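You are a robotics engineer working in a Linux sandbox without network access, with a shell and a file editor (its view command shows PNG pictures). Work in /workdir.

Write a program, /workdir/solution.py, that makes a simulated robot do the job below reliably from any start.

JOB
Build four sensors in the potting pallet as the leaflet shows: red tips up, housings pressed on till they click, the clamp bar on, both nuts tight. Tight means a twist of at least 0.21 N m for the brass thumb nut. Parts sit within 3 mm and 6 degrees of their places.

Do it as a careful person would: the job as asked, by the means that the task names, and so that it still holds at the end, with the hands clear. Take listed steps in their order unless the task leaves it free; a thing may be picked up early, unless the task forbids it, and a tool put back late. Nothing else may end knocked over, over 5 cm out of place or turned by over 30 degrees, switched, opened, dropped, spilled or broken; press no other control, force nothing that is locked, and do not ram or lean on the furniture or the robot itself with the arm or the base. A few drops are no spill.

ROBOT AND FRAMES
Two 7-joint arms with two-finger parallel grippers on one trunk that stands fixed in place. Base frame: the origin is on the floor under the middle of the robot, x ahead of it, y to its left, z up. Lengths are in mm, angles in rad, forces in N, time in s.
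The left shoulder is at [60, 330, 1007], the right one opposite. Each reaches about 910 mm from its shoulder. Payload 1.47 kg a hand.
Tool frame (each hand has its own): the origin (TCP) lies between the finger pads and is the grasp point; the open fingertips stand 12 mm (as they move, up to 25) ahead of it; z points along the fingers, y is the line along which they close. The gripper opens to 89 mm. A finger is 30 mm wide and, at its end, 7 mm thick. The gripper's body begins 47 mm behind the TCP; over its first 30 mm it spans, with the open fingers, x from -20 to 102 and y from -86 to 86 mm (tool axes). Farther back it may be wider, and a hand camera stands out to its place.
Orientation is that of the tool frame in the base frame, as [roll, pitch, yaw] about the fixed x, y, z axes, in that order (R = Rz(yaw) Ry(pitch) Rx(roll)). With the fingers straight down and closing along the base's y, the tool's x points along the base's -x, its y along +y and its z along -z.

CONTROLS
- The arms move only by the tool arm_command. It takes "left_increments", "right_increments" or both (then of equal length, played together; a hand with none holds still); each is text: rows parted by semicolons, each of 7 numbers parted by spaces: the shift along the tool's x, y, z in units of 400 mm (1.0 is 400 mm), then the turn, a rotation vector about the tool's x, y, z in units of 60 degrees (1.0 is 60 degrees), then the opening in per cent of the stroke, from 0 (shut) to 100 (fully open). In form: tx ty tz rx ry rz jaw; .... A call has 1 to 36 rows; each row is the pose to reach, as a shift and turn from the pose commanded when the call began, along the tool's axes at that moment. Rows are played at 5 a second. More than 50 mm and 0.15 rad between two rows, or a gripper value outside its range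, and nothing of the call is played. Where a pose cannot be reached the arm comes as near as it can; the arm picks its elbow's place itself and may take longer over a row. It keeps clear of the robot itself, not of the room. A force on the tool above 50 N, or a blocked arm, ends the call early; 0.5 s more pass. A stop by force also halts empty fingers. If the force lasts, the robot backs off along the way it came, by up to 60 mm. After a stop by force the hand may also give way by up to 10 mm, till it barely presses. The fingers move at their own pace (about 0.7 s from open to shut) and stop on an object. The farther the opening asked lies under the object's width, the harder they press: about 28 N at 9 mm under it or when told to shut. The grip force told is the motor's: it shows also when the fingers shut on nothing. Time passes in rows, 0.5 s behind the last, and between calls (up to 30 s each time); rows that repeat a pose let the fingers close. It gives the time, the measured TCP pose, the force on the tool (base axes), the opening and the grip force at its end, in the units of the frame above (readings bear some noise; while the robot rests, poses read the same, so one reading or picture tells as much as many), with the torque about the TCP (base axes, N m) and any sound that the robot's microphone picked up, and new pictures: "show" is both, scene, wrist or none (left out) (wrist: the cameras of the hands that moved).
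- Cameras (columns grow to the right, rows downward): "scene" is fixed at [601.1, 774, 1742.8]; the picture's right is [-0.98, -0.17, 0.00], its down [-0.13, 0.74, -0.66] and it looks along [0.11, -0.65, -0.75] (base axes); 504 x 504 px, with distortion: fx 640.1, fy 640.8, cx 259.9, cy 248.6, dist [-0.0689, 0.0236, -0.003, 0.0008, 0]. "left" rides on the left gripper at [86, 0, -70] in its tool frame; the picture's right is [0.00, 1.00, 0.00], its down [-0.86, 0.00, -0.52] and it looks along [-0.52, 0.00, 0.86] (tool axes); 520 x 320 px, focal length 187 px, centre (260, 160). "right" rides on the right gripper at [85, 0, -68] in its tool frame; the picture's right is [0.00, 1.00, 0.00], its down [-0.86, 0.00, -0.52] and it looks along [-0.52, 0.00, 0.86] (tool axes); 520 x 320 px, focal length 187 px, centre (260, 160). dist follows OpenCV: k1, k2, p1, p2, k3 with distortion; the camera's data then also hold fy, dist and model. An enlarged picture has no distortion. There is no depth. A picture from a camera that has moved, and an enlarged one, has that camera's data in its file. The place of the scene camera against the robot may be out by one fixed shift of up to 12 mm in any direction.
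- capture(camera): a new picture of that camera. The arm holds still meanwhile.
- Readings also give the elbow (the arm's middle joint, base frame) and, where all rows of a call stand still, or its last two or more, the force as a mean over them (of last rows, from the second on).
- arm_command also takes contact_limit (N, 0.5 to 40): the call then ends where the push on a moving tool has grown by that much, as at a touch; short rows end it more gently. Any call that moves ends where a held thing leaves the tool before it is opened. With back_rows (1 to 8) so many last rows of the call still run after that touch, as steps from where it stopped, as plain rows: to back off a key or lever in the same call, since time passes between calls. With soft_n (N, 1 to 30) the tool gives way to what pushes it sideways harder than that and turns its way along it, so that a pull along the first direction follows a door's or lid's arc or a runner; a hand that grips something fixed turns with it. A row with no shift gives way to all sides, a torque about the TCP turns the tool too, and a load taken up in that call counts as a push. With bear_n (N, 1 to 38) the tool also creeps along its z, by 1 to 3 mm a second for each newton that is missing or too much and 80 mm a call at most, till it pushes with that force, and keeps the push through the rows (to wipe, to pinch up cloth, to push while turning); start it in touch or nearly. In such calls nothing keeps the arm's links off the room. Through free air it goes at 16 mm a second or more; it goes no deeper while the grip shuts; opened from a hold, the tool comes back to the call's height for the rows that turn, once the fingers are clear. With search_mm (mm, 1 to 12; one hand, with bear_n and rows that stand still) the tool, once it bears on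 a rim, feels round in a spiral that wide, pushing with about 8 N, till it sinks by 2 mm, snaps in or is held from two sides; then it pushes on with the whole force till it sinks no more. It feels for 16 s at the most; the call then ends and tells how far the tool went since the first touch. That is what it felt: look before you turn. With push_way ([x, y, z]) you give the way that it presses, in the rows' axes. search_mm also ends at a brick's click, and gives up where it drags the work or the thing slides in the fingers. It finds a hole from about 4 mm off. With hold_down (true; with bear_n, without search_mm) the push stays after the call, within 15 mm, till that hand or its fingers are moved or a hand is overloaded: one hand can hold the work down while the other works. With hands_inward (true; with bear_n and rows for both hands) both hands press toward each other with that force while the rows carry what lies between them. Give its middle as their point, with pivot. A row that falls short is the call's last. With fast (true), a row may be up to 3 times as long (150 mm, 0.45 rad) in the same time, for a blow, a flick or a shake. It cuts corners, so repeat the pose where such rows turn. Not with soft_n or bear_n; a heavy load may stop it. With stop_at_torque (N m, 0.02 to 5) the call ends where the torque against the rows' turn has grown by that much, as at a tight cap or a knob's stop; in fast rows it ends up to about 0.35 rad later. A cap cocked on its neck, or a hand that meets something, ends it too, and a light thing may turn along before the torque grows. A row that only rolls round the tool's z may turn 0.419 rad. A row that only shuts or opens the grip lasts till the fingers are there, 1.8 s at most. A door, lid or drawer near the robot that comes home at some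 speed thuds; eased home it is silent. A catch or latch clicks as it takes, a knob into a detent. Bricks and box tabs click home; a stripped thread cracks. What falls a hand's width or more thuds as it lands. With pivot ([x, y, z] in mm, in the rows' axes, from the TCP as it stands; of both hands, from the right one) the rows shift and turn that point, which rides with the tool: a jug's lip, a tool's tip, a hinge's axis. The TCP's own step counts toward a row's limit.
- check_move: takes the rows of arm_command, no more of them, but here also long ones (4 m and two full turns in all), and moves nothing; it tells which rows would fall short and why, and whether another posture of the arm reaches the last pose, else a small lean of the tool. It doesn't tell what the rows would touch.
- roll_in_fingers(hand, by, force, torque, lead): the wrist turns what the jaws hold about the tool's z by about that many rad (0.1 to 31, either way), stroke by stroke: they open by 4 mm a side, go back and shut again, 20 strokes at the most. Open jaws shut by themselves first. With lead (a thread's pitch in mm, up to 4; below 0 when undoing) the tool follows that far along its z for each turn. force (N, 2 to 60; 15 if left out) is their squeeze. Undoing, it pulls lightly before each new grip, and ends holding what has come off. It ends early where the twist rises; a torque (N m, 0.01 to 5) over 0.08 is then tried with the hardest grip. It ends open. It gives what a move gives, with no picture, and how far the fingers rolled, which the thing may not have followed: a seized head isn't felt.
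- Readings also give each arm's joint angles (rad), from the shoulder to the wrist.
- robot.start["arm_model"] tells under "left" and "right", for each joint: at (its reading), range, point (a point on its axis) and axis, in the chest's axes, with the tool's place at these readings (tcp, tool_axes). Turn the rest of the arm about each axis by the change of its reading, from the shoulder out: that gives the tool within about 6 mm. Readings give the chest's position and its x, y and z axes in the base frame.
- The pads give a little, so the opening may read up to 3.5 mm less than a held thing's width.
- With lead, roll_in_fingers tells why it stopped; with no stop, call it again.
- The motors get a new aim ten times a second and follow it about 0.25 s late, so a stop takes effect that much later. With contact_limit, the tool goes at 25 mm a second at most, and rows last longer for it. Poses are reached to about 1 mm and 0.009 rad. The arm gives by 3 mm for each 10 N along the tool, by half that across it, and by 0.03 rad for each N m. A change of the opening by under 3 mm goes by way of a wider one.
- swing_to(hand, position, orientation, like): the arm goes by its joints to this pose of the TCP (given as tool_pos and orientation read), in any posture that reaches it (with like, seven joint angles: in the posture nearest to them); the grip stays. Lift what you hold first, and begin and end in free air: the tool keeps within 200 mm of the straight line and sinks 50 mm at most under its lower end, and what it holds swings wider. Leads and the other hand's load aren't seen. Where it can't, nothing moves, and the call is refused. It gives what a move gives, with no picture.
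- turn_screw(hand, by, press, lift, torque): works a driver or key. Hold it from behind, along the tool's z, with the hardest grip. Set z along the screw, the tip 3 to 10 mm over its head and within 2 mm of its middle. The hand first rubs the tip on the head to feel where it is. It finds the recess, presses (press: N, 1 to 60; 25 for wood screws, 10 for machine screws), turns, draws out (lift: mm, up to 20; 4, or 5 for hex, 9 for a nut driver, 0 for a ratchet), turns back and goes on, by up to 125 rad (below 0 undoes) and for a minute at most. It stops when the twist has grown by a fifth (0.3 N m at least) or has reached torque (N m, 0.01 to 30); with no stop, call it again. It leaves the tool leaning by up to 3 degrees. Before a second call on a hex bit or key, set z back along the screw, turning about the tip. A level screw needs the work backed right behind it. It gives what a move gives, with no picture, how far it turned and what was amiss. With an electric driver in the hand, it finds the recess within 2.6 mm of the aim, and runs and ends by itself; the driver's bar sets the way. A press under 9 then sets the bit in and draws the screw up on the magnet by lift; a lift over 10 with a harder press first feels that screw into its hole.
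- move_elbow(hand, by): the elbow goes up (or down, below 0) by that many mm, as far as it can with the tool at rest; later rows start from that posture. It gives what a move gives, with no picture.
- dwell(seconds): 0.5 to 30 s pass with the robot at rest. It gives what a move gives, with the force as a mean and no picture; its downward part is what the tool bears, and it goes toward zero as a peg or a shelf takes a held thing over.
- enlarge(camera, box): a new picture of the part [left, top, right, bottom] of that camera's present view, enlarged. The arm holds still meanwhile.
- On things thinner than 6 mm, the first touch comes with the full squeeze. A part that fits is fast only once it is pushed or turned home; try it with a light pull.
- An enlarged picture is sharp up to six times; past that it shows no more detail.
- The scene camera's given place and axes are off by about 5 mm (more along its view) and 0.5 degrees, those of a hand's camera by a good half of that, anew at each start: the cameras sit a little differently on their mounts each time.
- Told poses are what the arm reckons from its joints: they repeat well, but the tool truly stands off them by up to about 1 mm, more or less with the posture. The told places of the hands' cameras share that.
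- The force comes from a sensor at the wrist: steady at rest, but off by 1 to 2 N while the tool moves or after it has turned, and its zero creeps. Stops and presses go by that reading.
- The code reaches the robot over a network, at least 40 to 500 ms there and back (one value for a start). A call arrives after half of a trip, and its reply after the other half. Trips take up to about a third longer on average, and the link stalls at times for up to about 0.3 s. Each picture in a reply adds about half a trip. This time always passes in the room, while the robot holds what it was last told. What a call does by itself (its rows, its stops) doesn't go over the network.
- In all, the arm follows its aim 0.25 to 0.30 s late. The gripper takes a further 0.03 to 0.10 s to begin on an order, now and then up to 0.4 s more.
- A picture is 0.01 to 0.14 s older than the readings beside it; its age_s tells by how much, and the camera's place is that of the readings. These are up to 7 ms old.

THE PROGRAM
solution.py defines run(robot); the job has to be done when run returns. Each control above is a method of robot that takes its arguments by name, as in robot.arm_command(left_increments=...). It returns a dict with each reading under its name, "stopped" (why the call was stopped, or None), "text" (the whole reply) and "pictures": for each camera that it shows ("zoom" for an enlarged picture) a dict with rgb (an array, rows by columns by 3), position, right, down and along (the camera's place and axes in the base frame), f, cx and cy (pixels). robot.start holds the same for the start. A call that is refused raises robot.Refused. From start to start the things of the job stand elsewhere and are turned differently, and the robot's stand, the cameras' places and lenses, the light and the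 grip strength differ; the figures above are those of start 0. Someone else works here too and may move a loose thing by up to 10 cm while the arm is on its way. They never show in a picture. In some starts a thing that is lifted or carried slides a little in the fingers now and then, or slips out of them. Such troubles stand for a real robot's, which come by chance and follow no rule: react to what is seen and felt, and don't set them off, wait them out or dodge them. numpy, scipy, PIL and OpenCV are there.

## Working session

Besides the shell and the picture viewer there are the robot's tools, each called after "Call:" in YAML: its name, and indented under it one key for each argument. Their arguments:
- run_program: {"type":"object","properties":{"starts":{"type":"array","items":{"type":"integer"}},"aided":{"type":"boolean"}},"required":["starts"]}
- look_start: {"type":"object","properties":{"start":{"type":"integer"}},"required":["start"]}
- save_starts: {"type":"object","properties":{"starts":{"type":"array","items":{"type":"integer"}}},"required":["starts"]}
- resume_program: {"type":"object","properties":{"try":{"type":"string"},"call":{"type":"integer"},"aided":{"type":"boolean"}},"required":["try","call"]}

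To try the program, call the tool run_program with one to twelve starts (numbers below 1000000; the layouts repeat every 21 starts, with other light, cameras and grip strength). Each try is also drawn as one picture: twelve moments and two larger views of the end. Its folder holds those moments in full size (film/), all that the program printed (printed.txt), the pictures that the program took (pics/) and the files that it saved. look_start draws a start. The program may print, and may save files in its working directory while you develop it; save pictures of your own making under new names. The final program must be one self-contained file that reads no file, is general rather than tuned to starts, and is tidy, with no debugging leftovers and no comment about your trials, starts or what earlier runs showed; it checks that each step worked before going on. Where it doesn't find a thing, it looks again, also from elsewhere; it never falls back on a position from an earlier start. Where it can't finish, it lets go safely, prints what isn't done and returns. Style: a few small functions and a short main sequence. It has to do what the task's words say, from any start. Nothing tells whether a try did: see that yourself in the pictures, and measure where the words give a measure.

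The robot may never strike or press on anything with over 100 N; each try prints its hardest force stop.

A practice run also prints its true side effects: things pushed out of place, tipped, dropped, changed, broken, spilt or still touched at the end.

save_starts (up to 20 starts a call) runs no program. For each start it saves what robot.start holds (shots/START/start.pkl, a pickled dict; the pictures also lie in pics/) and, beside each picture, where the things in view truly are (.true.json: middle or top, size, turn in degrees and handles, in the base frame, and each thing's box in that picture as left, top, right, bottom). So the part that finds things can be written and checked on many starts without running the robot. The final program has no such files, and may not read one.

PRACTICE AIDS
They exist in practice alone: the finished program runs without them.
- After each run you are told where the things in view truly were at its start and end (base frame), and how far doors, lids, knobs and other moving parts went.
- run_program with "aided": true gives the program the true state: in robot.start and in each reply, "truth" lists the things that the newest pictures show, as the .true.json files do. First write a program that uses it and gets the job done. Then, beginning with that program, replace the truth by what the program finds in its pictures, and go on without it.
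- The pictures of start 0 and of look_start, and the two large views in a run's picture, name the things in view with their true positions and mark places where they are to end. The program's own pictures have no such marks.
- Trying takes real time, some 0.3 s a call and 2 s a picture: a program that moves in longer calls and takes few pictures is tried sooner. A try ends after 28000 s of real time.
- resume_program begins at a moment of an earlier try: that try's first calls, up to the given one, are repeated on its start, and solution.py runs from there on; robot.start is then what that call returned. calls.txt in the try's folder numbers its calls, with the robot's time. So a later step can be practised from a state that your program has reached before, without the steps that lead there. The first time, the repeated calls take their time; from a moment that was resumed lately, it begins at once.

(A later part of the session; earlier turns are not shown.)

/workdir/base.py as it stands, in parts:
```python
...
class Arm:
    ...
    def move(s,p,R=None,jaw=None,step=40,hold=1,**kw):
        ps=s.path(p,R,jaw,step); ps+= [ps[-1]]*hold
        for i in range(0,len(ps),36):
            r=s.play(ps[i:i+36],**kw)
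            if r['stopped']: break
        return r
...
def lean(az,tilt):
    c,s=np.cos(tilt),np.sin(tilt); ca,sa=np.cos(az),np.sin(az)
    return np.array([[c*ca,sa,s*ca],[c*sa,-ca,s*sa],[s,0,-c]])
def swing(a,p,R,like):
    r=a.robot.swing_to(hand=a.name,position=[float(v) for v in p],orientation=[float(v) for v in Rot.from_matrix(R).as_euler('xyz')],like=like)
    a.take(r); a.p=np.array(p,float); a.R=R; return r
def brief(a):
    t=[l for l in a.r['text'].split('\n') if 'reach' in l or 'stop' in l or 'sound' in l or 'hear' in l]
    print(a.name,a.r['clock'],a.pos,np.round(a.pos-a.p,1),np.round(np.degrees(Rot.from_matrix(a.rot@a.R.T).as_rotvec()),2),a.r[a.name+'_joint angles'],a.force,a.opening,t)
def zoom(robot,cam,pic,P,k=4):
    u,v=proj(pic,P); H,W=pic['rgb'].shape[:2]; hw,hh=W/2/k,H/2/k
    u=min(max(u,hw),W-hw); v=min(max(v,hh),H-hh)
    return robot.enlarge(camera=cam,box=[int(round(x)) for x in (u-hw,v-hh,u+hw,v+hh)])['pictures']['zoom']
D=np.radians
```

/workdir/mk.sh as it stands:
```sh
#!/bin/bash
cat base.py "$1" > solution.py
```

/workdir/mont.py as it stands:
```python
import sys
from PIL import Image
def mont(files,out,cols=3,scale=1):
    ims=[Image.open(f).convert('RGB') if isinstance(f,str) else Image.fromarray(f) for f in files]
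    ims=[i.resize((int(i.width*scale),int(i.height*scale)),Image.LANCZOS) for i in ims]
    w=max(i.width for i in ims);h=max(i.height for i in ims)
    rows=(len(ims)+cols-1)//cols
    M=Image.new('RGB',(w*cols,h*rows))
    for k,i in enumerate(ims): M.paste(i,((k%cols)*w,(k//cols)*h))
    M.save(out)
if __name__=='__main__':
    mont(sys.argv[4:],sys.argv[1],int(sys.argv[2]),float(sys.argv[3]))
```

```bash
cd /workdir; cat >> base.py <<'E'
LOG=[]
def rec(tag,a,pic):
    LOG.append(dict(tag=tag,hand=a.name,pos=a.pos.copy(),rot=a.rot.copy(),opening=a.opening,q=a.r[a.name+'_joint angles'],force=a.force.copy(),pic=pic))
def dump(extra=None):
    pickle.dump(dict(log=LOG,extra=extra),open('log.pkl','wb'))
def things(r,name): return [t for t in r['truth'] if name in t['name']]
def look_pose(P,az,tilt,dist):
    R=lean(az,tilt); along=R@np.array([-0.516,0,0.857])
    return np.array(P,float)-along*dist-R@np.array([86,0,-70.]),R
E
cat > e3.py <<'E'
def run(robot):
    L=Arm(robot,'left'); R=Arm(robot,'right'); st=robot.start
    q=[0.02,-0.19,0.05,2.31,-0.04,0.59,0.09]
    swing(L,[560,330,1000],lean(0,D(25)),q); swing(R,[560,-330,1000],lean(0,D(25)),q)
    P=np.array(things(st,'pallet')[0]['centre']); P[2]=758
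    for a,s in ((L,1),(R,-1)):
        r=a.move([620,200*s,980],lean(D(-10*s),D(30)),show='wrist'); rec('survey',a,r['pictures'][a.name])
        for az,t,d in ((-25,25,230),(15,35,220),(-70,35,220),(-25,60,230),(-25,25,330),(-60,15,200)):
            p,Q=look_pose(P,D(az*s),D(t),d)
            r=a.move(p,Q,show='wrist',hold=2); brief(a); pic=r['pictures'][a.name]; rec('full',a,pic)
            rec('marks',a,zoom(robot,a.name,pic,P,d/100))
        r=a.move([620,200*s,980],lean(D(-10*s),D(30)))
        r=a.move([560,330*s,1000],lean(0,D(25)))
        for j in (100,50,0):
            r=a.move(a.p,jaw=j,hold=4,show='wrist'); rec('fingers',a,r['pictures'][a.name])
        rec('fingerzoom',a,robot.enlarge(camera=a.name,box=[195,150,325,230])['pictures']['zoom'])
        a.move(a.p,jaw=100,hold=3)
    dump(st['truth'])
E
./mk.sh e3.py
```

```text
(no output)
```

Call:
run_program:
  starts: [0,1,4]
  aided: true

```text
start 0: the program ran to its end; ended at 65 s after 42 calls; force stops 0; side effects: none; picture: runs/004_start0/film.png
truly, at the start (base frame, mm): potting pallet middle [733.0, -1.0, 784.0], turned -99.0 degrees; sensor foot middle [738.0, 329.0, 772.0], turned -79.0 degrees; red-tipped core middle [681.0, 317.0, 765.0], turned -79.0 degrees; yellow coil middle [664.0, -269.0, 759.0], turned -61.0 degrees; sensor foot middle [747.0, 286.0, 772.0], turned -79.0 degrees; red-tipped core middle [690.0, 274.0, 765.0], turned -79.0 degrees; blue coil middle [642.0, -231.0, 759.0], turned -61.0 degrees; sensor foot middle [756.0, 243.0, 772.0], turned -79.0 degrees; red-tipped core middle [699.0, 231.0, 765.0], turned -79.0 degrees; blue coil middle [707.0, -346.0, 759.0], turned -61.0 degrees; sensor foot middle [764.0, 200.0, 772.0], turned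 -79.0 degrees; red-tipped core middle [708.0, 188.0, 765.0], turned -79.0 degrees; yellow coil middle [685.0, -307.0, 759.0], turned -61.0 degrees; clamp bar middle [866.0, 39.0, 756.0], turned -103.0 degrees; yellow sensor housing middle [757.0, -318.0, 773.0], turned -61.0 degrees; blue sensor housing middle [736.0, -279.0, 773.0], turned -61.0 degrees
truly, at the end (base frame, mm): potting pallet middle [733.0, -1.0, 784.0], turned -99.0 degrees; sensor foot middle [738.0, 329.0, 772.0], turned -79.0 degrees; red-tipped core middle [681.0, 317.0, 765.0], turned -79.0 degrees; yellow coil middle [664.0, -269.0, 759.0], turned -61.0 degrees; sensor foot middle [747.0, 286.0, 772.0], turned -79.0 degrees; red-tipped core middle [690.0, 274.0, 765.0], turned -79.0 degrees; blue coil middle [642.0, -231.0, 759.0], turned -61.0 degrees; sensor foot middle [756.0, 243.0, 772.0], turned -79.0 degrees; red-tipped core middle [699.0, 231.0, 765.0], turned -79.0 degrees; blue coil middle [707.0, -346.0, 759.0], turned -61.0 degrees; sensor foot middle [764.0, 200.0, 772.0], turned -79.0 degrees; red-tipped core middle [708.0, 188.0, 765.0], turned -79.0 degrees; yellow coil middle [685.0, -307.0, 759.0], turned -61.0 degrees; clamp bar middle [866.0, 39.0, 756.0], turned -103.0 degrees; yellow sensor housing middle [757.0, -318.0, 773.0], turned -61.0 degrees; blue sensor housing middle [736.0, -279.0, 773.0], turned -61.0 degrees
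left 10.8 [711.3   8.9 886.8] [ 0.1 -0.3 -0.2] [-0.04  0.1   0.27] [0.316, 0.688, 0.185, 1.471, -0.218, 0.564, 0.161] [ -0.5   5.2 -11.7] 88.8 []
left 13.2 [689.6 -12.6 871.2] [0.5 0.2 0.3] [-0.06 -0.08  0.07] [0.843, 0.731, -0.339, 1.494, -0.445, 0.59, 1.223] [ -1.    5.5 -11.4] 88.8 []
left 16.8 [717.1  41.9 870.7] [-0.4  0.2 -0.2] [ 0.07 -0.21 -0.04] [-0.326, 0.96, 0.899, 1.468, -0.311, 0.609, -0.827] [-0.8  3.6 -9.7] 88.8 []
left 19.4 [648.4  39.1 849.8] [ 0.4  0.5 -0.1] [ 0.05 -0.14 -0.03] [0.209, 0.693, 0.349, 2.143, 0.222, -0.744, -0.335] [ -2.4   4.3 -10.5] 88.8 []
left 21.6 [720.9   4.9 986.2] [ 0.2  0.2 -0.3] [-0.12 -0.05 -0.02] [0.771, 0.67, -0.464, 1.264, 0.368, 0.84, -0.164] [ -0.6   5.2 -11.7] 88.8 []
left 23.8 [727.6   7.6 860.1] [-0.6  0.3 -0.3] [-0.04 -0.06  0.02] [0.518, 0.953, -0.208, 0.995, 0.384, 1.018, -0.806] [  0.    4.6 -10.2] 88.8 []
right 39.8 [711.1 -11.3 887. ] [-0.1 -0.1 -0. ] [ 0.12 -0.05 -0.15] [0.305, 0.682, 0.192, 1.484, -0.22, 0.557, 0.157] [3.  0.2 3.9] 88.8 []
right 42.2 [689.2  10.9 871.5] [0.1 0.1 0.6] [-0.15 -0.26  0.05] [0.841, 0.724, -0.337, 1.503, -0.457, 0.585, 1.23] [2.5 0.5 3.6] 88.8 []
right 45.8 [716.8 -43.8 871.1] [-0.7 -0.1  0.2] [ 0.19  0.01 -0.22] [-0.337, 0.96, 0.906, 1.475, -0.312, 0.607, -0.824] [ 2.3 -0.1  3.7] 88.8 []
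right 48.4 [648.5 -41.1 849.9] [ 0.5 -0.5  0. ] [-0.09  0.09  0.02] [0.201, 0.689, 0.354, 2.147, 0.22, -0.738, -0.337] [1.8 1.1 3.3] 88.8 []
right 50.5 [720.7  -6.7 986.6] [-0.   0.   0.1] [ 0.12 -0.05  0.02] [0.768, 0.667, -0.461, 1.269, 0.367, 0.838, -0.168] [2.9 0.2 4. ] 88.8 []
right 52.7 [727.7  -9.7 860.1] [-0.5 -0.4 -0.3] [-0.03 -0.08 -0.09] [0.517, 0.949, -0.206, 1.002, 0.38, 1.014, -0.806] [ 3.  -0.1  3.9] 88.8 []

start 1: the program ran to its end; ended at 66 s after 42 calls; force stops 0; side effects: none; picture: runs/004_start1/film.png
truly, at the start (base frame, mm): potting pallet middle [753.0, 17.0, 784.0], turned -88.0 degrees; sensor foot middle [782.0, 325.0, 772.0], turned -126.0 degrees; red-tipped core middle [735.0, 359.0, 765.0], turned -126.0 degrees; yellow coil middle [630.0, -221.0, 759.0], turned -121.0 degrees; sensor foot middle [756.0, 290.0, 772.0], turned -126.0 degrees; red-tipped core middle [709.0, 324.0, 765.0], turned -126.0 degrees; blue coil middle [652.0, -183.0, 759.0], turned -121.0 degrees; sensor foot middle [731.0, 254.0, 772.0], turned -126.0 degrees; red-tipped core middle [684.0, 288.0, 765.0], turned -126.0 degrees; blue coil middle [584.0, -296.0, 759.0], turned -121.0 degrees; sensor foot middle [705.0, 218.0, 772.0], turned -126.0 degrees; red-tipped core middle [658.0, 252.0, 765.0], turned -126.0 degrees; yellow coil middle [607.0, -258.0, 759.0], turned -121.0 degrees; clamp bar middle [872.0, -49.0, 756.0], turned -93.0 degrees; yellow sensor housing middle [634.0, -326.0, 773.0], turned -121.0 degrees; blue sensor housing middle [657.0, -288.0, 773.0], turned -121.0 degrees
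truly, at the end (base frame, mm): potting pallet middle [753.0, 17.0, 784.0], turned -88.0 degrees; sensor foot middle [782.0, 325.0, 772.0], turned -126.0 degrees; red-tipped core middle [735.0, 359.0, 765.0], turned -126.0 degrees; yellow coil middle [630.0, -221.0, 759.0], turned -121.0 degrees; sensor foot middle [756.0, 290.0, 772.0], turned -126.0 degrees; red-tipped core middle [709.0, 324.0, 765.0], turned -126.0 degrees; blue coil middle [652.0, -183.0, 759.0], turned -121.0 degrees; sensor foot middle [731.0, 254.0, 772.0], turned -126.0 degrees; red-tipped core middle [684.0, 288.0, 765.0], turned -126.0 degrees; blue coil middle [584.0, -296.0, 759.0], turned -121.0 degrees; sensor foot middle [705.0, 218.0, 772.0], turned -126.0 degrees; red-tipped core middle [658.0, 252.0, 765.0], turned -126.0 degrees; yellow coil middle [607.0, -258.0, 759.0], turned -121.0 degrees; clamp bar middle [872.0, -49.0, 756.0], turned -93.0 degrees; yellow sensor housing middle [634.0, -326.0, 773.0], turned -121.0 degrees; blue sensor housing middle [657.0, -288.0, 773.0], turned -121.0 degrees
left 11.5 [731.2  27.3 887.3] [0.  0.1 0.3] [-0.04  0.1   0.15] [0.283, 0.724, 0.185, 1.407, -0.187, 0.59, 0.096] [-0.1  1.1  0.7] 88.9 []
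left 13.9 [708.8   5.  871. ] [-0.3 -0.2  0.1] [ 0.03 -0.    0.03] [0.808, 0.756, -0.349, 1.463, -0.4, 0.576, 1.157] [-0.2  1.1  0.8] 88.9 []
left 17.4 [737.8  59.5 871. ] [ 0.3 -0.2  0.1] [ 0.05 -0.16 -0.01] [-0.309, 0.99, 0.871, 1.374, -0.272, 0.665, -0.888] [-0.1  0.8  0.5] 88.9 []
left 20.0 [668.1  57.4 849.7] [ 0.1  0.8 -0.2] [-0.19 -0.03 -0.09] [0.087, 0.726, 0.429, 2.107, 0.183, -0.712, -0.391] [0.3 0.7 0.6] 88.9 []
left 22.3 [741.   22.8 986.4] [ 0.3  0.1 -0.1] [ 0.11  0.03 -0.06] [0.661, 0.707, -0.377, 1.18, 0.325, 0.871, -0.171] [-0.3  0.8  0.3] 88.9 []
left 24.5 [748.4  25.5 860.6] [0.2 0.2 0.2] [ 0.01 -0.03  0.13] [0.436, 1.031, -0.141, 0.845, 0.323, 1.08, -0.796] [-0.2  0.7  0.5] 88.9 []
right 40.7 [731.    6.6 886.8] [-0.2 -0.2 -0.2] [ 0.04  0.1  -0.15] [0.337, 0.78, 0.187, 1.312, -0.223, 0.63, 0.159] [-0.6  0.1 -1.9] 88.9 []
right 43.1 [708.4  28.7 871.1] [-0.7 -0.1  0.2] [-0.1  -0.1  -0.06] [0.813, 0.819, -0.311, 1.337, -0.412, 0.654, 1.189] [-0.7 -0.1 -2. ] 88.9 []
right 46.7 [737.3 -25.5 871.1] [-0.2  0.2  0.2] [ 0.17  0.12 -0.1 ] [-0.227, 1.014, 0.85, 1.312, -0.281, 0.667, -0.841] [-0.3  0.2 -1.5] 88.9 []
right 49.4 [667.8 -22.8 849.8] [-0.2 -0.2 -0.1] [-0.05 -0.14 -0.08] [0.293, 0.726, 0.274, 2.042, 0.234, -0.686, -0.309] [-0.9  0.  -2.1] 88.9 []
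right 51.6 [740.9  11.2 986.2] [ 0.2 -0.1 -0.3] [-0.13 -0.17  0.12] [0.705, 0.782, -0.415, 1.066, 0.347, 0.913, -0.126] [-0.4  0.3 -1.8] 88.9 []
right 53.8 [748.3   8.9 860.7] [0.1 0.2 0.3] [-0.05  0.13  0.24] [0.464, 1.183, -0.171, 0.572, 0.335, 1.196, -0.728] [-0.2  0.1 -1.7] 88.9 []

start 4: the program ran to its end; ended at 64 s after 42 calls; force stops 0; side effects: none; picture: runs/004_start4/film.png
truly, at the start (base frame, mm): potting pallet middle [754.0, 6.0, 784.0], turned -85.0 degrees; sensor foot middle [674.0, 350.0, 772.0], turned -91.0 degrees; red-tipped core middle [616.0, 351.0, 765.0], turned -91.0 degrees; yellow coil middle [706.0, -286.0, 759.0], turned -87.0 degrees; sensor foot middle [673.0, 306.0, 772.0], turned -91.0 degrees; red-tipped core middle [615.0, 307.0, 765.0], turned -91.0 degrees; blue coil middle [704.0, -242.0, 759.0], turned -87.0 degrees; sensor foot middle [672.0, 262.0, 772.0], turned -91.0 degrees; red-tipped core middle [614.0, 263.0, 765.0], turned -91.0 degrees; blue coil middle [711.0, -374.0, 759.0], turned -87.0 degrees; sensor foot middle [671.0, 218.0, 772.0], turned -91.0 degrees; red-tipped core middle [613.0, 219.0, 765.0], turned -91.0 degrees; yellow coil middle [709.0, -330.0, 759.0], turned -87.0 degrees; clamp bar middle [850.0, 0.0, 756.0], turned -90.0 degrees; yellow sensor housing middle [769.0, -371.0, 773.0], turned -87.0 degrees; blue sensor housing middle [767.0, -327.0, 773.0], turned -87.0 degrees
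truly, at the end (base frame, mm): potting pallet middle [754.0, 6.0, 784.0], turned -85.0 degrees; sensor foot middle [674.0, 350.0, 772.0], turned -91.0 degrees; red-tipped core middle [616.0, 351.0, 765.0], turned -91.0 degrees; yellow coil middle [706.0, -286.0, 759.0], turned -87.0 degrees; sensor foot middle [673.0, 306.0, 772.0], turned -91.0 degrees; red-tipped core middle [615.0, 307.0, 765.0], turned -91.0 degrees; blue coil middle [704.0, -242.0, 759.0], turned -87.0 degrees; sensor foot middle [672.0, 262.0, 772.0], turned -91.0 degrees; red-tipped core middle [614.0, 263.0, 765.0], turned -91.0 degrees; blue coil middle [711.0, -374.0, 759.0], turned -87.0 degrees; sensor foot middle [671.0, 218.0, 772.0], turned -91.0 degrees; red-tipped core middle [613.0, 219.0, 765.0], turned -91.0 degrees; yellow coil middle [709.0, -330.0, 759.0], turned -87.0 degrees; clamp bar middle [850.0, 0.0, 756.0], turned -90.0 degrees; yellow sensor housing middle [769.0, -371.0, 773.0], turned -87.0 degrees; blue sensor housing middle [767.0, -327.0, 773.0], turned -87.0 degrees
left 11.1 [732.   15.8 887. ] [-0.2 -0.4 -0. ] [ 0.27 -0.11  0.04] [0.3, 0.745, 0.187, 1.375, -0.211, 0.6, 0.122] [0.1 0.5 0. ] 88.8 []
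left 13.4 [709.9  -6.1 870.8] [-0.2 -0.3 -0.1] [ 0.04  0.12 -0.17] [0.799, 0.777, -0.325, 1.415, -0.408, 0.604, 1.164] [ 0.1  0.5 -0.4] 88.8 []
left 16.9 [738.9  49.3 870.2] [ 0.4  0.6 -0.7] [0.07 0.11 0.05] [-0.281, 1.004, 0.866, 1.344, -0.281, 0.672, -0.871] [-0.3  0.5 -0.4] 88.8 []
left 19.4 [669.1  45.7 849.8] [ 0.1  0.1 -0.1] [-0.09  0.05  0.01] [0.161, 0.724, 0.374, 2.082, 0.201, -0.7, -0.36] [ 0.   0.5 -0.1] 88.8 []
left 21.5 [742.   12.1 986.2] [ 0.3  0.4 -0.3] [-0.04  0.1   0.27] [0.679, 0.733, -0.394, 1.141, 0.339, 0.885, -0.155] [ 0.2  0.7 -0.7] 88.8 []
left 23.6 [749.2  14.8 860.1] [ 0.   0.5 -0.3] [-0.26  0.08  0.13] [0.449, 1.072, -0.155, 0.777, 0.335, 1.107, -0.778] [-0.2  0.5 -0.5] 88.8 []
right 39.5 [731.7  -4.3 886.7] [-0.5 -0.1 -0.3] [-0.08 -0.02  0.06] [0.328, 0.763, 0.173, 1.344, -0.202, 0.613, 0.131] [-3.4 -3.2 -6. ] 88.8 []
right 41.8 [710.6  18.  871.5] [0.5 0.2 0.6] [0.   0.11 0.08] [0.813, 0.803, -0.33, 1.372, -0.389, 0.627, 1.162] [-3.1 -2.8 -5.8] 88.8 []
right 45.3 [738.6 -36.4 870.5] [ 0.1  0.3 -0.4] [-0.01  0.28  0.08] [-0.244, 1.007, 0.85, 1.321, -0.269, 0.675, -0.862] [-3.4 -2.4 -4.7] 88.8 []
right 47.8 [669.4 -33.9 850. ] [ 0.4 -0.3  0.1] [0.06 0.11 0.1 ] [0.215, 0.728, 0.337, 2.058, 0.218, -0.689, -0.344] [-3.2 -2.2 -5.1] 88.8 []
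right 49.9 [742.1  -0.  986.5] [ 0.4 -0.3  0. ] [-0.15 -0.11  0.01] [0.679, 0.757, -0.38, 1.096, 0.319, 0.899, -0.131] [-3.1 -3.2 -6.3] 88.8 []
right 52.0 [748.7  -2.1 860.6] [-0.5  0.2  0.2] [-0.04 -0.21  0.22] [0.456, 1.107, -0.143, 0.712, 0.314, 1.127, -0.754] [-3.4 -3.  -5.7] 88.8 []
```

```bash
cd /workdir; cat > off.py <<'E'
import pickle,numpy as np,cv2
from mont import mont
from scipy.spatial.transform import Rotation as Rot
np.set_printoptions(precision=2,suppress=True,linewidth=200)
def load(run): return pickle.load(open(f'/workdir/runs/{run}/log.pkl','rb'))
E
python3 - <<'E'
from off import *
L=load('004_start1')['log']
for e in L:
    if e['tag'] in('full',):
        p=e['pic'];R=e['rot']; C=np.array([p['right'],p['down'],p['along']]).T
        print(e['hand'],e['tag'],R.T@(p['position']-e['pos']),np.degrees(Rot.from_matrix(R.T@C).as_euler('xyz')),e['opening'])
ims=[e['pic']['rgb'] for e in L if e['hand']=='left' and e['tag'] in('survey','marks','fingers','fingerzoom')]
mont(ims[:4]+ims[6:],'/tmp/m.png',3,1)
E
```

```text
left full [ 86.84   0.86 -70.25] [-31.2    0.05  90.05] 88.9
left full [ 86.44   0.72 -70.71] [-31.11   0.04  90.05] 88.9
left full [ 87.28   0.63 -70.12] [-31.21  -0.02  90.09] 88.9
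left full [ 87.14   0.99 -69.73] [-31.18  -0.    90.07] 88.9
left full [ 86.91   0.79 -70.21] [-31.16  -0.02  90.03] 88.9
left full [ 87.     0.42 -70.58] [-31.17   0.04  90.13] 88.9
right full [ 85.78  -0.39 -69.53] [-31.12  -0.03  90.07] 88.9
right full [ 85.77  -0.28 -69.75] [-31.12   0.02  90.06] 88.9
right full [ 86.13  -0.78 -69.62] [-31.1    0.02  90.02] 88.9
right full [ 85.58  -0.58 -70.03] [-31.12   0.1   90.04] 88.9
right full [ 85.89  -0.54 -69.43] [-31.12   0.01  90.1 ] 88.9
right full [ 86.28  -0.53 -69.35] [-31.12   0.01  90.08] 88.9
```

View /tmp/m.png

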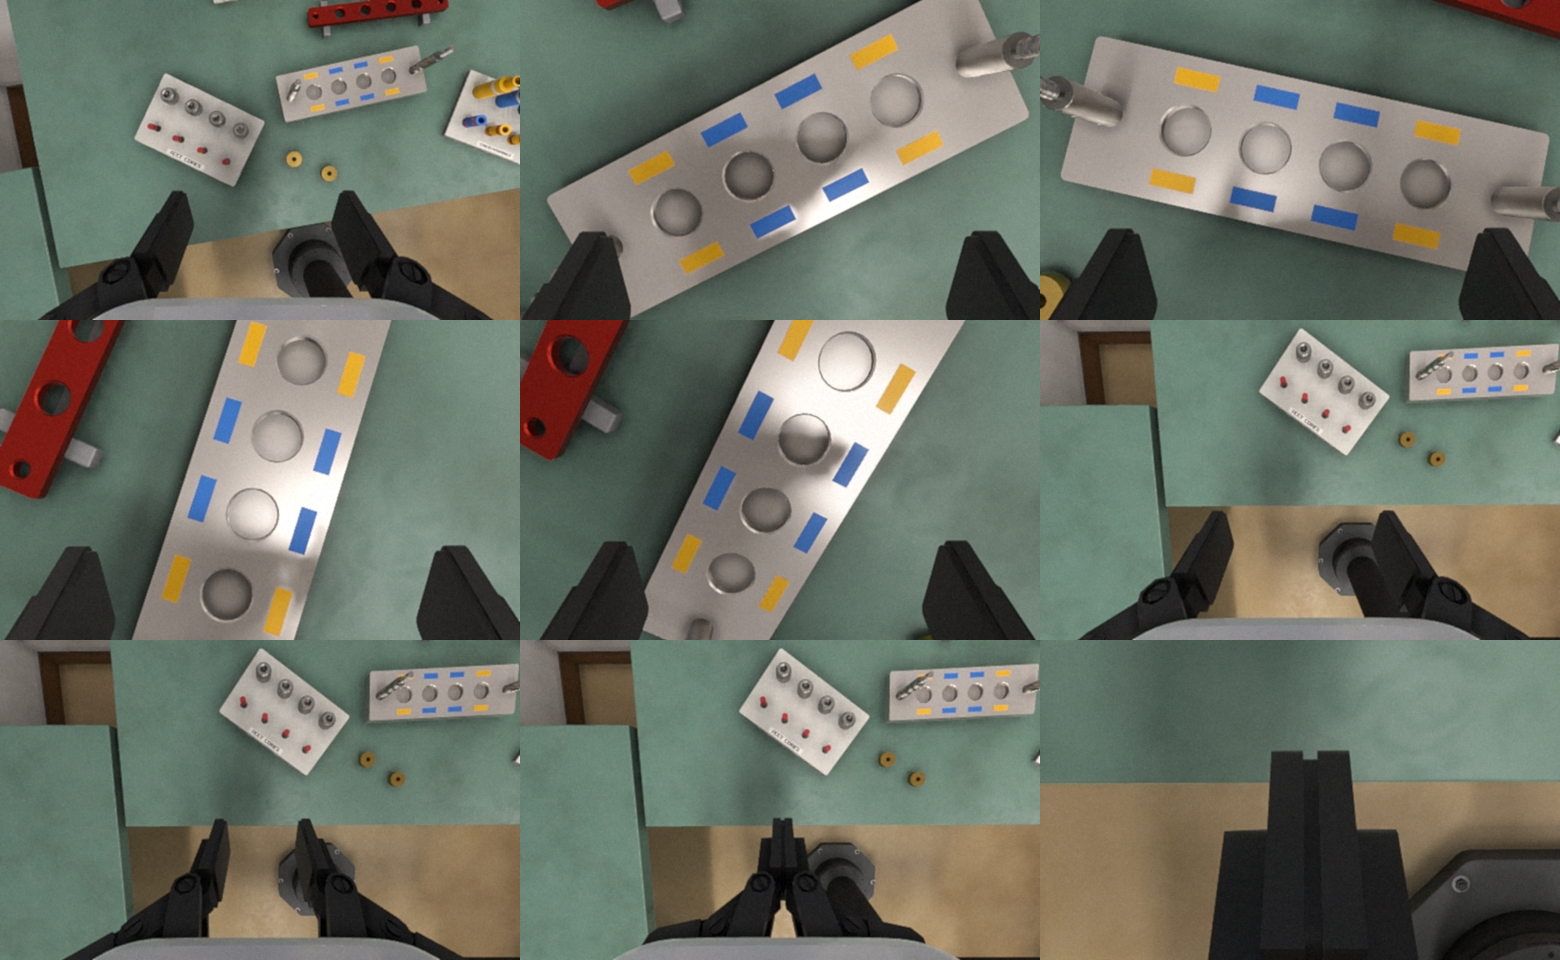

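```bash
cd /workdir; cat > vis0.py <<'E'
from off import *
from scipy.optimize import least_squares
def axes(pic): return np.array([pic['right'],pic['down'],pic['along']],float).T
def project(pic,P):
    d=(np.asarray(P,float)-pic['position'])@axes(pic)
    return np.stack([pic['cx']+pic['f']*d[...,0]/d[...,2],pic['cy']+pic['f']*d[...,1]/d[...,2]],-1)
def back(pic,uv,z):
    uv=np.asarray(uv,float)
    d=np.stack([(uv[...,0]-pic['cx'])/pic['f'],(uv[...,1]-pic['cy'])/pic['f'],np.ones(uv.shape[:-1])],-1)@axes(pic).T
    return pic['position']+d*((z-pic['position'][2])/d[...,2])[...,None]
OFF=0.5
def ortho(pic,c,half,res,yaw=0):
    hu,hv=half
    u=np.arange(-hu,hu+res/2,res);v=np.arange(-hv,hv+res/2,res)
    U,V=np.meshgrid(u,v);ca,sa=np.cos(yaw),np.sin(yaw)
    P=np.stack([c[0]+U*ca-V*sa,c[1]+U*sa+V*ca,np.full(U.shape,c[2])],-1)
    uv=(project(pic,P)-OFF).astype(np.float32)
    return cv2.remap(pic['rgb'],uv[...,0],uv[...,1],cv2.INTER_LINEAR),P
def marks(pic,c,yaw):
    im,P=ortho(pic,c,(100,50),0.25,yaw); f=cv2.GaussianBlur(im.astype(np.float32),(0,0),1.5)
    s=(f[...,0]-f[...,2])/(f.sum(-1)+1)
    out=[]
    for sign,th in((1,0.2),(-1,0.12)):
        n,lab,st,ce=cv2.connectedComponentsWithStats((s*sign>th).astype(np.uint8))
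        for k in range(1,n):
            a=st[k,4]/16
            if 180<a<290: out.append((P[lab==k].mean(0),sign,a,st[k,2:4]/4))
    return out
if __name__=='__main__':
  for run in('004_start0','004_start1','004_start4'):
    D=load(run);t=D['extra'][0];c=np.array(t['centre']);c[2]=758;yaw=np.radians(t['yaw']+180)
    u=np.array([np.cos(yaw),np.sin(yaw),0]);v=np.array([-u[1],u[0],0])
    for hand in('left','right'):
        obs=[]
        for e in D['log']:
            if e['tag']=='marks' and e['hand']==hand:
                m=marks(e['pic'],c,yaw)
                if not obs and hand=='left' and run[-1]=='0': print([(round((x[0]-c)@u,1),round((x[0]-c)@v,1),x[1],x[2],x[3]) for x in m])
                for p,*_ in m:
                    a,b=(p-c)@u,(p-c)@v
                    obs.append((e,project(e['pic'],p),np.floor(a/44)+.5,np.sign(b)))
        for mode in('cam','tool'):
          def cam(e,x):
            p=dict(e['pic'])
            if mode=='cam': C=axes(p);pos=p['position']
            else: C=e['rot']@Rot.from_euler('xyz',[-31.13,0,90],degrees=True).as_matrix();pos=e['pos']+e['rot']@[86,0,-70]
            p['position']=pos+e['rot']@x[:3];p['right'],p['down'],p['along']=(C@Rot.from_rotvec(x[3:6]/100).as_matrix()).T
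            return p
          def res(x):
            y=yaw+x[9]/100;u=np.array([np.cos(y),np.sin(y),0]);v=np.array([-u[1],u[0],0])
            return np.concatenate([(back(cam(e,x),uv,c[2]+x[8])-(c+x[6:9]+u*i*x[10]+v*j*x[11]))[:2] for e,uv,i,j in obs])
          r=least_squares(res,np.r_[np.zeros(10),44,28])
          print(run,hand,mode,len(obs),'rms %.3f'%r.fun.std(),r.x)
E
python3 vis0.py
```

```text
[(np.float64(65.5), np.float64(-29.0), 1, np.float64(222.375), array([24.25,  9.5 ])), (np.float64(-66.8), np.float64(-28.2), 1, np.float64(221.9375), array([24.25,  9.25])), (np.float64(65.6), np.float64(27.1), 1, np.float64(219.1875), array([24.5,  9.5])), (np.float64(-66.6), np.float64(27.8), 1, np.float64(209.5), array([23.75,  9.  ])), (np.float64(-22.7), np.float64(-28.5), -1, np.float64(205.25), array([24.  ,  8.75])), (np.float64(21.5), np.float64(-28.7), -1, np.float64(206.5625), array([24.,  9.])), (np.float64(21.9), np.float64(27.3), -1, np.float64(209.625), array([24.,  9.])), (np.float64(-22.2), np.float64(27.5), -1, np.float64(188.75), array([23.25,  8.25]))]
004_start0 left cam 48 rms 0.148 [-0.7  -2.19 -1.62  0.19 -0.11  0.71  0.87  1.98  2.47 -1.31 43.83 27.88]
004_start0 left tool 48 rms 0.172 [-0.75 -1.46 -1.77  0.24 -0.38  0.42  0.23  1.48  2.17 -1.1  43.8  27.85]
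004_start0 right cam 31 rms 0.178 [ 4.17  1.12 -9.68 -0.54  0.07 -0.42 -0.25 -0.44  0.79 -0.25 44.02 27.99]
004_start0 right tool 31 rms 0.126 [ 3.67  0.95 -7.49 -0.73  0.08  0.67 -0.29  0.1   1.46 -1.44 44.09 28.03]
004_start1 left cam 45 rms 0.120 [-0.43 -1.64 -1.04 -0.44 -0.09  0.25 -0.28 -0.75  2.7   0.36 43.83 27.87]
004_start1 left tool 45 rms 0.140 [-0.69 -1.32 -1.14 -0.3  -0.12  0.19 -0.4  -0.09  1.7   0.54 43.88 27.9 ]
004_start1 right cam 45 rms 0.099 [ 1.34 -0.99 -0.11  0.08  0.09  0.77 -1.    0.64  1.55 -0.32 44.04 27.97]
004_start1 right tool 45 rms 0.088 [ 1.76 -0.49 -0.38  0.18 -0.29 -0.32 -0.59  0.59  2.35  0.91 44.04 28.  ]
004_start4 left cam 47 rms 0.138 [-3.91  3.07 -1.26  0.19 -0.44  0.16  0.51  0.96  2.97 -0.32 43.89 27.91]
004_start4 left tool 47 rms 0.138 [-2.48  2.1  -1.17 -0.04 -0.08  0.14  0.08  0.38  2.33 -0.29 44.   27.98]
004_start4 right cam 45 rms 0.144 [ 1.72 -2.02  1.26  0.11  0.26 -0.22  0.37 -0.16  2.12  0.2  44.06 28.02]
004_start4 right tool 45 rms 0.130 [ 2.32 -0.94  1.3  -0.06 -0.18  0.4   0.22  0.39  2.91 -0.4  44.08 28.03]
```

```bash
cd /workdir
cat > e4.py <<'E'
def run(robot):
    L=Arm(robot,'left'); R=Arm(robot,'right'); st=robot.start
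    q=[0.02,-0.19,0.05,2.31,-0.04,0.59,0.09]
    swing(L,[560,330,1000],lean(0,D(25)),q); swing(R,[560,-330,1000],lean(0,D(25)),q)
    def shot(a,tag,P,az,t,d,k):
        p,Q=look_pose(P,D(az),D(t),d)
        if p[2]<870: 
            print('low',tag,p); 
        a.move(p+[0,0,40],Q); r=a.move(p,Q,hold=2)
        pic=dict(position=a.pos+a.rot@[86,0,-70],right=a.rot[:,1],down=a.rot@[-.857,0,-.516],along=a.rot@[-.516,0,.857],f=187.3,cx=260,cy=160,rgb=np.zeros((320,520)))
        rec(tag,a,zoom(robot,a.name,pic,P,k))
    shot(L,'foot',[756,290,772],-10,65,260,6); shot(L,'core',[709,324,772],-10,65,260,6)
    shot(L,'stud',[749,125,795],-10,65,300,5); shot(L,'pocket',[752,60,760],-10,65,290,6)
    shot(L,'stud',[749,125,795],-20,30,230,5); shot(L,'pocket',[752,60,760],-20,30,220,6)
    shot(L,'bar',[876,30,760],-20,50,240,4);
    L.move([560,330,1000],lean(0,D(25)))
    shot(R,'housing',[657,-288,773],10,65,280,6); shot(R,'coil',[607,-258,759],10,65,280,6)
    shot(R,'nut',[620,0,746],20,65,300,3);shot(R,'nut',[620,0,746],20,30,220,3); shot(R,'bar',[868,-130,760],20,50,240,4)
    # gripper seen from the other hand
    R.move([560,-330,1000],lean(0,D(25)))
    R.move([500,-200,1000],lean(D(75),D(85)))
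    L.move([560,100,1060],lean(D(0),D(0)),jaw=34,hold=3); r=R.move(R.p,hold=2,show='wrist'); rec('grip',R,r['pictures']['right']); rec('gripL',L,None); brief(R); brief(L)
    rec('grip',R,zoom(robot,'right',r['pictures']['right'],L.pos+[0,0,50],2))
    L.move([560,100,1060],lean(D(-100),D(0)),hold=3); r=R.move(R.p,hold=2,show='wrist'); rec('gripL',L,None)
    rec('grip',R,zoom(robot,'right',r['pictures']['right'],L.pos+[0,0,50],2))
    R.move([560,-330,1000],lean(0,D(25)))
    L.move([600,150,900],lean(0,D(30)),jaw=0,hold=3)
    for t in (0,30):
        L.move([620,150,790],lean(0,D(t)),hold=3); f0=L.force
        r=L.move([620,150,755],step=2,contact_limit=3); print(t,r['stopped'],L.pos,L.force-f0)
        L.move(L.p+[0,0,20])
    # small steps
    for k in range(6):
        L.move(L.p+[0.3,0,0],hold=1); print(L.pos-L.p)
    L.move([620,150,900]); L.move([810,60,900],lean(D(-20),D(35))); L.move([822,20,850]); L.move([822,20,776],hold=3); f0=L.force
    r=L.move([782,20,776],step=2,contact_limit=25); print(r['stopped'],L.pos,L.force-f0)
    L.move(L.p+[5,0,100],show='scene')
    dump(st['truth'])
E
./mk.sh e4.py
```

```text
(no output)
```

Call:
run_program:
  starts: [1]
  aided: true

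```text
start 1: the program ran to its end; ended at 98 s after 67 calls; force stops 0; side effects: none; picture: runs/005_start1/film.png
truly, at the start (base frame, mm): potting pallet middle [753.0, 17.0, 784.0], turned -88.0 degrees; sensor foot middle [782.0, 325.0, 772.0], turned -126.0 degrees; red-tipped core middle [735.0, 359.0, 765.0], turned -126.0 degrees; yellow coil middle [630.0, -221.0, 759.0], turned -121.0 degrees; sensor foot middle [756.0, 290.0, 772.0], turned -126.0 degrees; red-tipped core middle [709.0, 324.0, 765.0], turned -126.0 degrees; blue coil middle [652.0, -183.0, 759.0], turned -121.0 degrees; sensor foot middle [731.0, 254.0, 772.0], turned -126.0 degrees; red-tipped core middle [684.0, 288.0, 765.0], turned -126.0 degrees; blue coil middle [584.0, -296.0, 759.0], turned -121.0 degrees; sensor foot middle [705.0, 218.0, 772.0], turned -126.0 degrees; red-tipped core middle [658.0, 252.0, 765.0], turned -126.0 degrees; yellow coil middle [607.0, -258.0, 759.0], turned -121.0 degrees; clamp bar middle [872.0, -49.0, 756.0], turned -93.0 degrees; yellow sensor housing middle [634.0, -326.0, 773.0], turned -121.0 degrees; blue sensor housing middle [657.0, -288.0, 773.0], turned -121.0 degrees
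truly, at the end (base frame, mm): potting pallet middle [753.0, 17.0, 784.0], turned -88.0 degrees; sensor foot middle [782.0, 325.0, 772.0], turned -126.0 degrees; red-tipped core middle [735.0, 359.0, 765.0], turned -126.0 degrees; yellow coil middle [630.0, -221.0, 759.0], turned -121.0 degrees; sensor foot middle [756.0, 290.0, 772.0], turned -126.0 degrees; red-tipped core middle [709.0, 324.0, 765.0], turned -126.0 degrees; blue coil middle [652.0, -183.0, 759.0], turned -121.0 degrees; sensor foot middle [731.0, 254.0, 772.0], turned -126.0 degrees; red-tipped core middle [684.0, 288.0, 765.0], turned -126.0 degrees; blue coil middle [584.0, -296.0, 759.0], turned -121.0 degrees; sensor foot middle [705.0, 218.0, 772.0], turned -126.0 degrees; red-tipped core middle [658.0, 252.0, 765.0], turned -126.0 degrees; yellow coil middle [607.0, -258.0, 759.0], turned -121.0 degrees; clamp bar middle [872.0, -49.0, 756.0], turned -93.0 degrees; yellow sensor housing middle [634.0, -326.0, 773.0], turned -121.0 degrees; blue sensor housing middle [657.0, -288.0, 773.0], turned -121.0 degrees
low nut [586.70013056 -12.12016128 862.41865136]
right 57.0 [ 513.4 -229.5 1000.9] [ 13.4 -29.5   0.9] [ -9.56  12.69 -16.93] [1.986, -2.019, -0.908, 2.265, 1.681, -1.108, -3.06] [-0.4  0.1 -1.5] 88.9 []
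left 55.8 [ 545.8  169.5 1043.9] [-14.2  69.5 -16.1] [-0.73 -5.74  0.93] [3.058, -0.848, -1.995, 0.909, 2.318, -1.653, -2.4] [-0.1  1.3  0.6] 29.6 ['left hand out of reach, approached as far as the arm can: row 6 (row 6: joint 1, 6 at its end (1 is at the shoulder); short by 29.0 mm and 0.052 rad)']
0 stopped in row 5 (left hand): the force on the tool changed by as much as was asked; the commanded pose now lies on the row's line, as far along as the tool got [557.3 241.5 765.2] [ 0.4 -0.2  0.5]
30 stopped in row 9 (left hand): the force on the tool changed by as much as was asked; the commanded pose now lies on the row's line, as far along as the tool got [619.4 149.6 774.9] [0.5 0.3 0.6]
[0.8 0.9 0. ]
[0.5 0.9 0. ]
[0.2 0.9 0. ]
[ 0.6  0.1 -0.1]
[0.3 0.1 0. ]
[0.6 1.2 0. ]
None [659.5 104.1 825.8] [ 0.5  0.  -0.1]
```

```bash
cd /workdir; cat > geo.py <<'E'
from vis0 import *
M={'left':np.array([-0.69,-1.32,-1.14,-.3,-.12,.19]),'right':np.array([1.76,-.49,-.38,.18,-.29,-.32])}
def cal(e,M=M):
    p=dict(e['pic']);x=M[e['hand']]
    C=e['rot']@Rot.from_euler('xyz',[-31.13,0,90],degrees=True).as_matrix()@Rot.from_rotvec(x[3:6]/100).as_matrix()
    p['position']=e['pos']+e['rot']@(np.array([86,0,-70])+x[:3]);p['right'],p['down'],p['along']=C.T
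    return p
E
python3 - <<'E'
from geo import *
L=load('005_start1')['log']
print([e['tag'] for e in L])
mont([e['pic']['rgb'] for e in L if e['pic'] is not None],'/tmp/m.png',3,1)
E
```

```text
['foot', 'core', 'stud', 'pocket', 'stud', 'pocket', 'bar', 'housing', 'coil', 'nut', 'nut', 'bar', 'grip', 'gripL', 'grip', 'gripL', 'grip']
```

View /tmp/m.png

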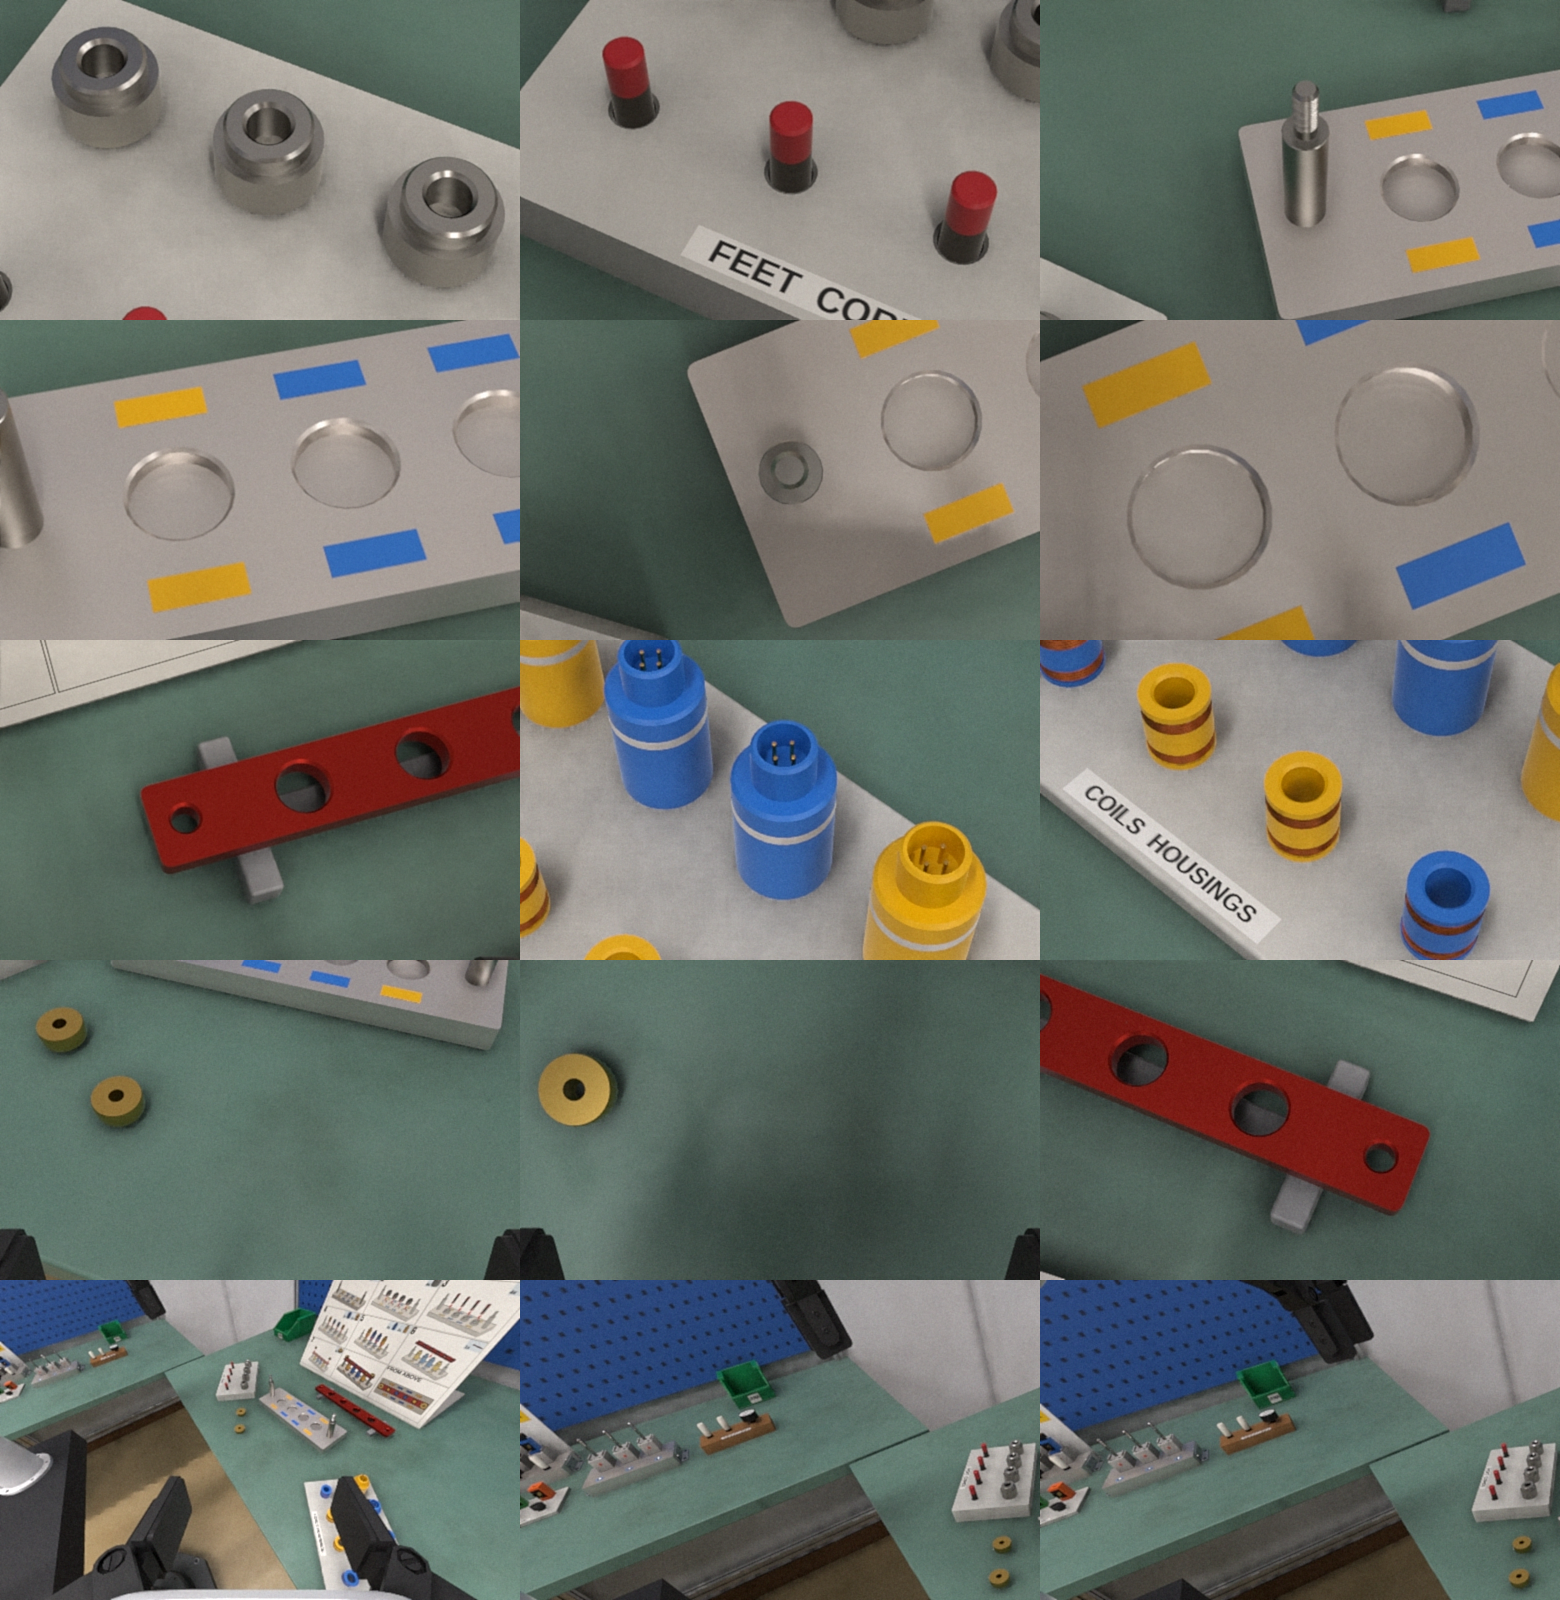

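```bash
cd /workdir; cat >> geo.py <<'E'
def circ(c,r,z,n=90):
    a=np.linspace(0,2*np.pi,n);return np.stack([c[0]+r*np.cos(a),c[1]+r*np.sin(a),np.full(n,z)],-1)
def overlay(p,c,rings,half=70,k=4,zc=None):
    m=project(p,[c[0],c[1],zc or np.mean([z for r,z in rings])])
    A=np.array([[k,0,half*k-k*(m[0]-.5)],[0,k,half*k-k*(m[1]-.5)]])
    im=cv2.warpAffine(p['rgb'],A,(int(2*half*k),int(2*half*k)),flags=cv2.INTER_CUBIC)
    for r,z in rings:
        for q in (project(p,circ(c,r,z,40))-m+half)*k: cv2.circle(im,(int(round(q[0])),int(round(q[1]))),1,(0,255,0),-1)
    return im
E
python3 - <<'E'
from geo import *
L=[e for e in load('005_start1')['log'] if e['pic'] is not None]
P=[cal(e) for e in L]
ims=[]
c=back(P[0],[268,123],782);print('foot',c);ims.append(overlay(P[0],c,[(5.3,782),(6.5,782),(9.5,782),(13,776),(13,762),(5.3,768)]))
c=back(P[1],[791-520,118],785);print('core',c);ims.append(overlay(P[1],c,[(5,785),(5,773),(6,762)]))
c=back(P[4],[791-520,468-320],829);print('stud',c);c2=back(P[2],[1305-1040,91],829);print(c2);ims.append(overlay(P[2],c2,[(3,829),(4,828),(8,811),(8,760)],half=93,k=3))
c=back(P[3],[180,495-320],760);print('pocket',c);ims.append(overlay(P[3],c,[(14.7,760),(13.3,758.5),(13.3,754)]))
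c=back(P[7],[785-520,749-640],799);print('housing',c);ims.append(overlay(P[7],c,[(8,799),(13,786),(13,748),(6.5,799)],half=112,k=2.5))
c=back(P[8],[1303-1040,783-640],770);print('coil',c);ims.append(overlay(P[8],c,[(9.5,770),(5.5,770),(9.5,748)]))
for z in(750,752,754): print(z,back(P[9],[116,1096-960],z),back(P[10],[574-520,1089-960],z),back(P[10],[574-520-36,1089-960],z))
for i,pts in((6,[(141,787),(165,873),(185,817),(169,817),(201,817),(303,785),(275,785),(331,785),(423,754)]),(11,[(1430,1131),(1397,1215),(1381,1156),(1260,1108),(1139,1059)])):
    print(i,[back(P[i],[u%520,v%320],760)[:2] for u,v in pts])
mont(ims,'/tmp/m.png',3,.9)
E
```

```text
foot [756.58 289.57 782.  ]
core [708.54 323.37 785.  ]
stud [748.67 124.15 829.  ]
[746.72 125.14 829.  ]
pocket [748.85  82.7  760.  ]
housing [ 655.39 -287.98  799.  ]
coil [ 606.3  -257.72  770.  ]
750 [606.97  81.24 750.  ] [605.    80.44 750.  ] [600.24  93.49 750.  ]
752 [605.79  80.11 752.  ] [605.18  79.72 752.  ] [600.47  92.65 752.  ]
754 [604.61  78.98 754.  ] [605.36  79.   754.  ] [600.69  91.81 754.  ]
6 [array([892.55,  68.55]), array([861.25,  71.27]), array([877.4 ,  58.38]), array([879.16,  63.39]), array([875.65,  53.38]), array([875.18,  16.81]), array([878.3 ,  25.71]), array([872.05,   7.92]), array([872.3 , -26.63])]
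11 [array([ 879.45, -168.56]), array([ 849.8 , -167.04]), array([ 866.09, -156.45]), array([ 867.86, -114.59]), array([870.03, -70.68])]
```

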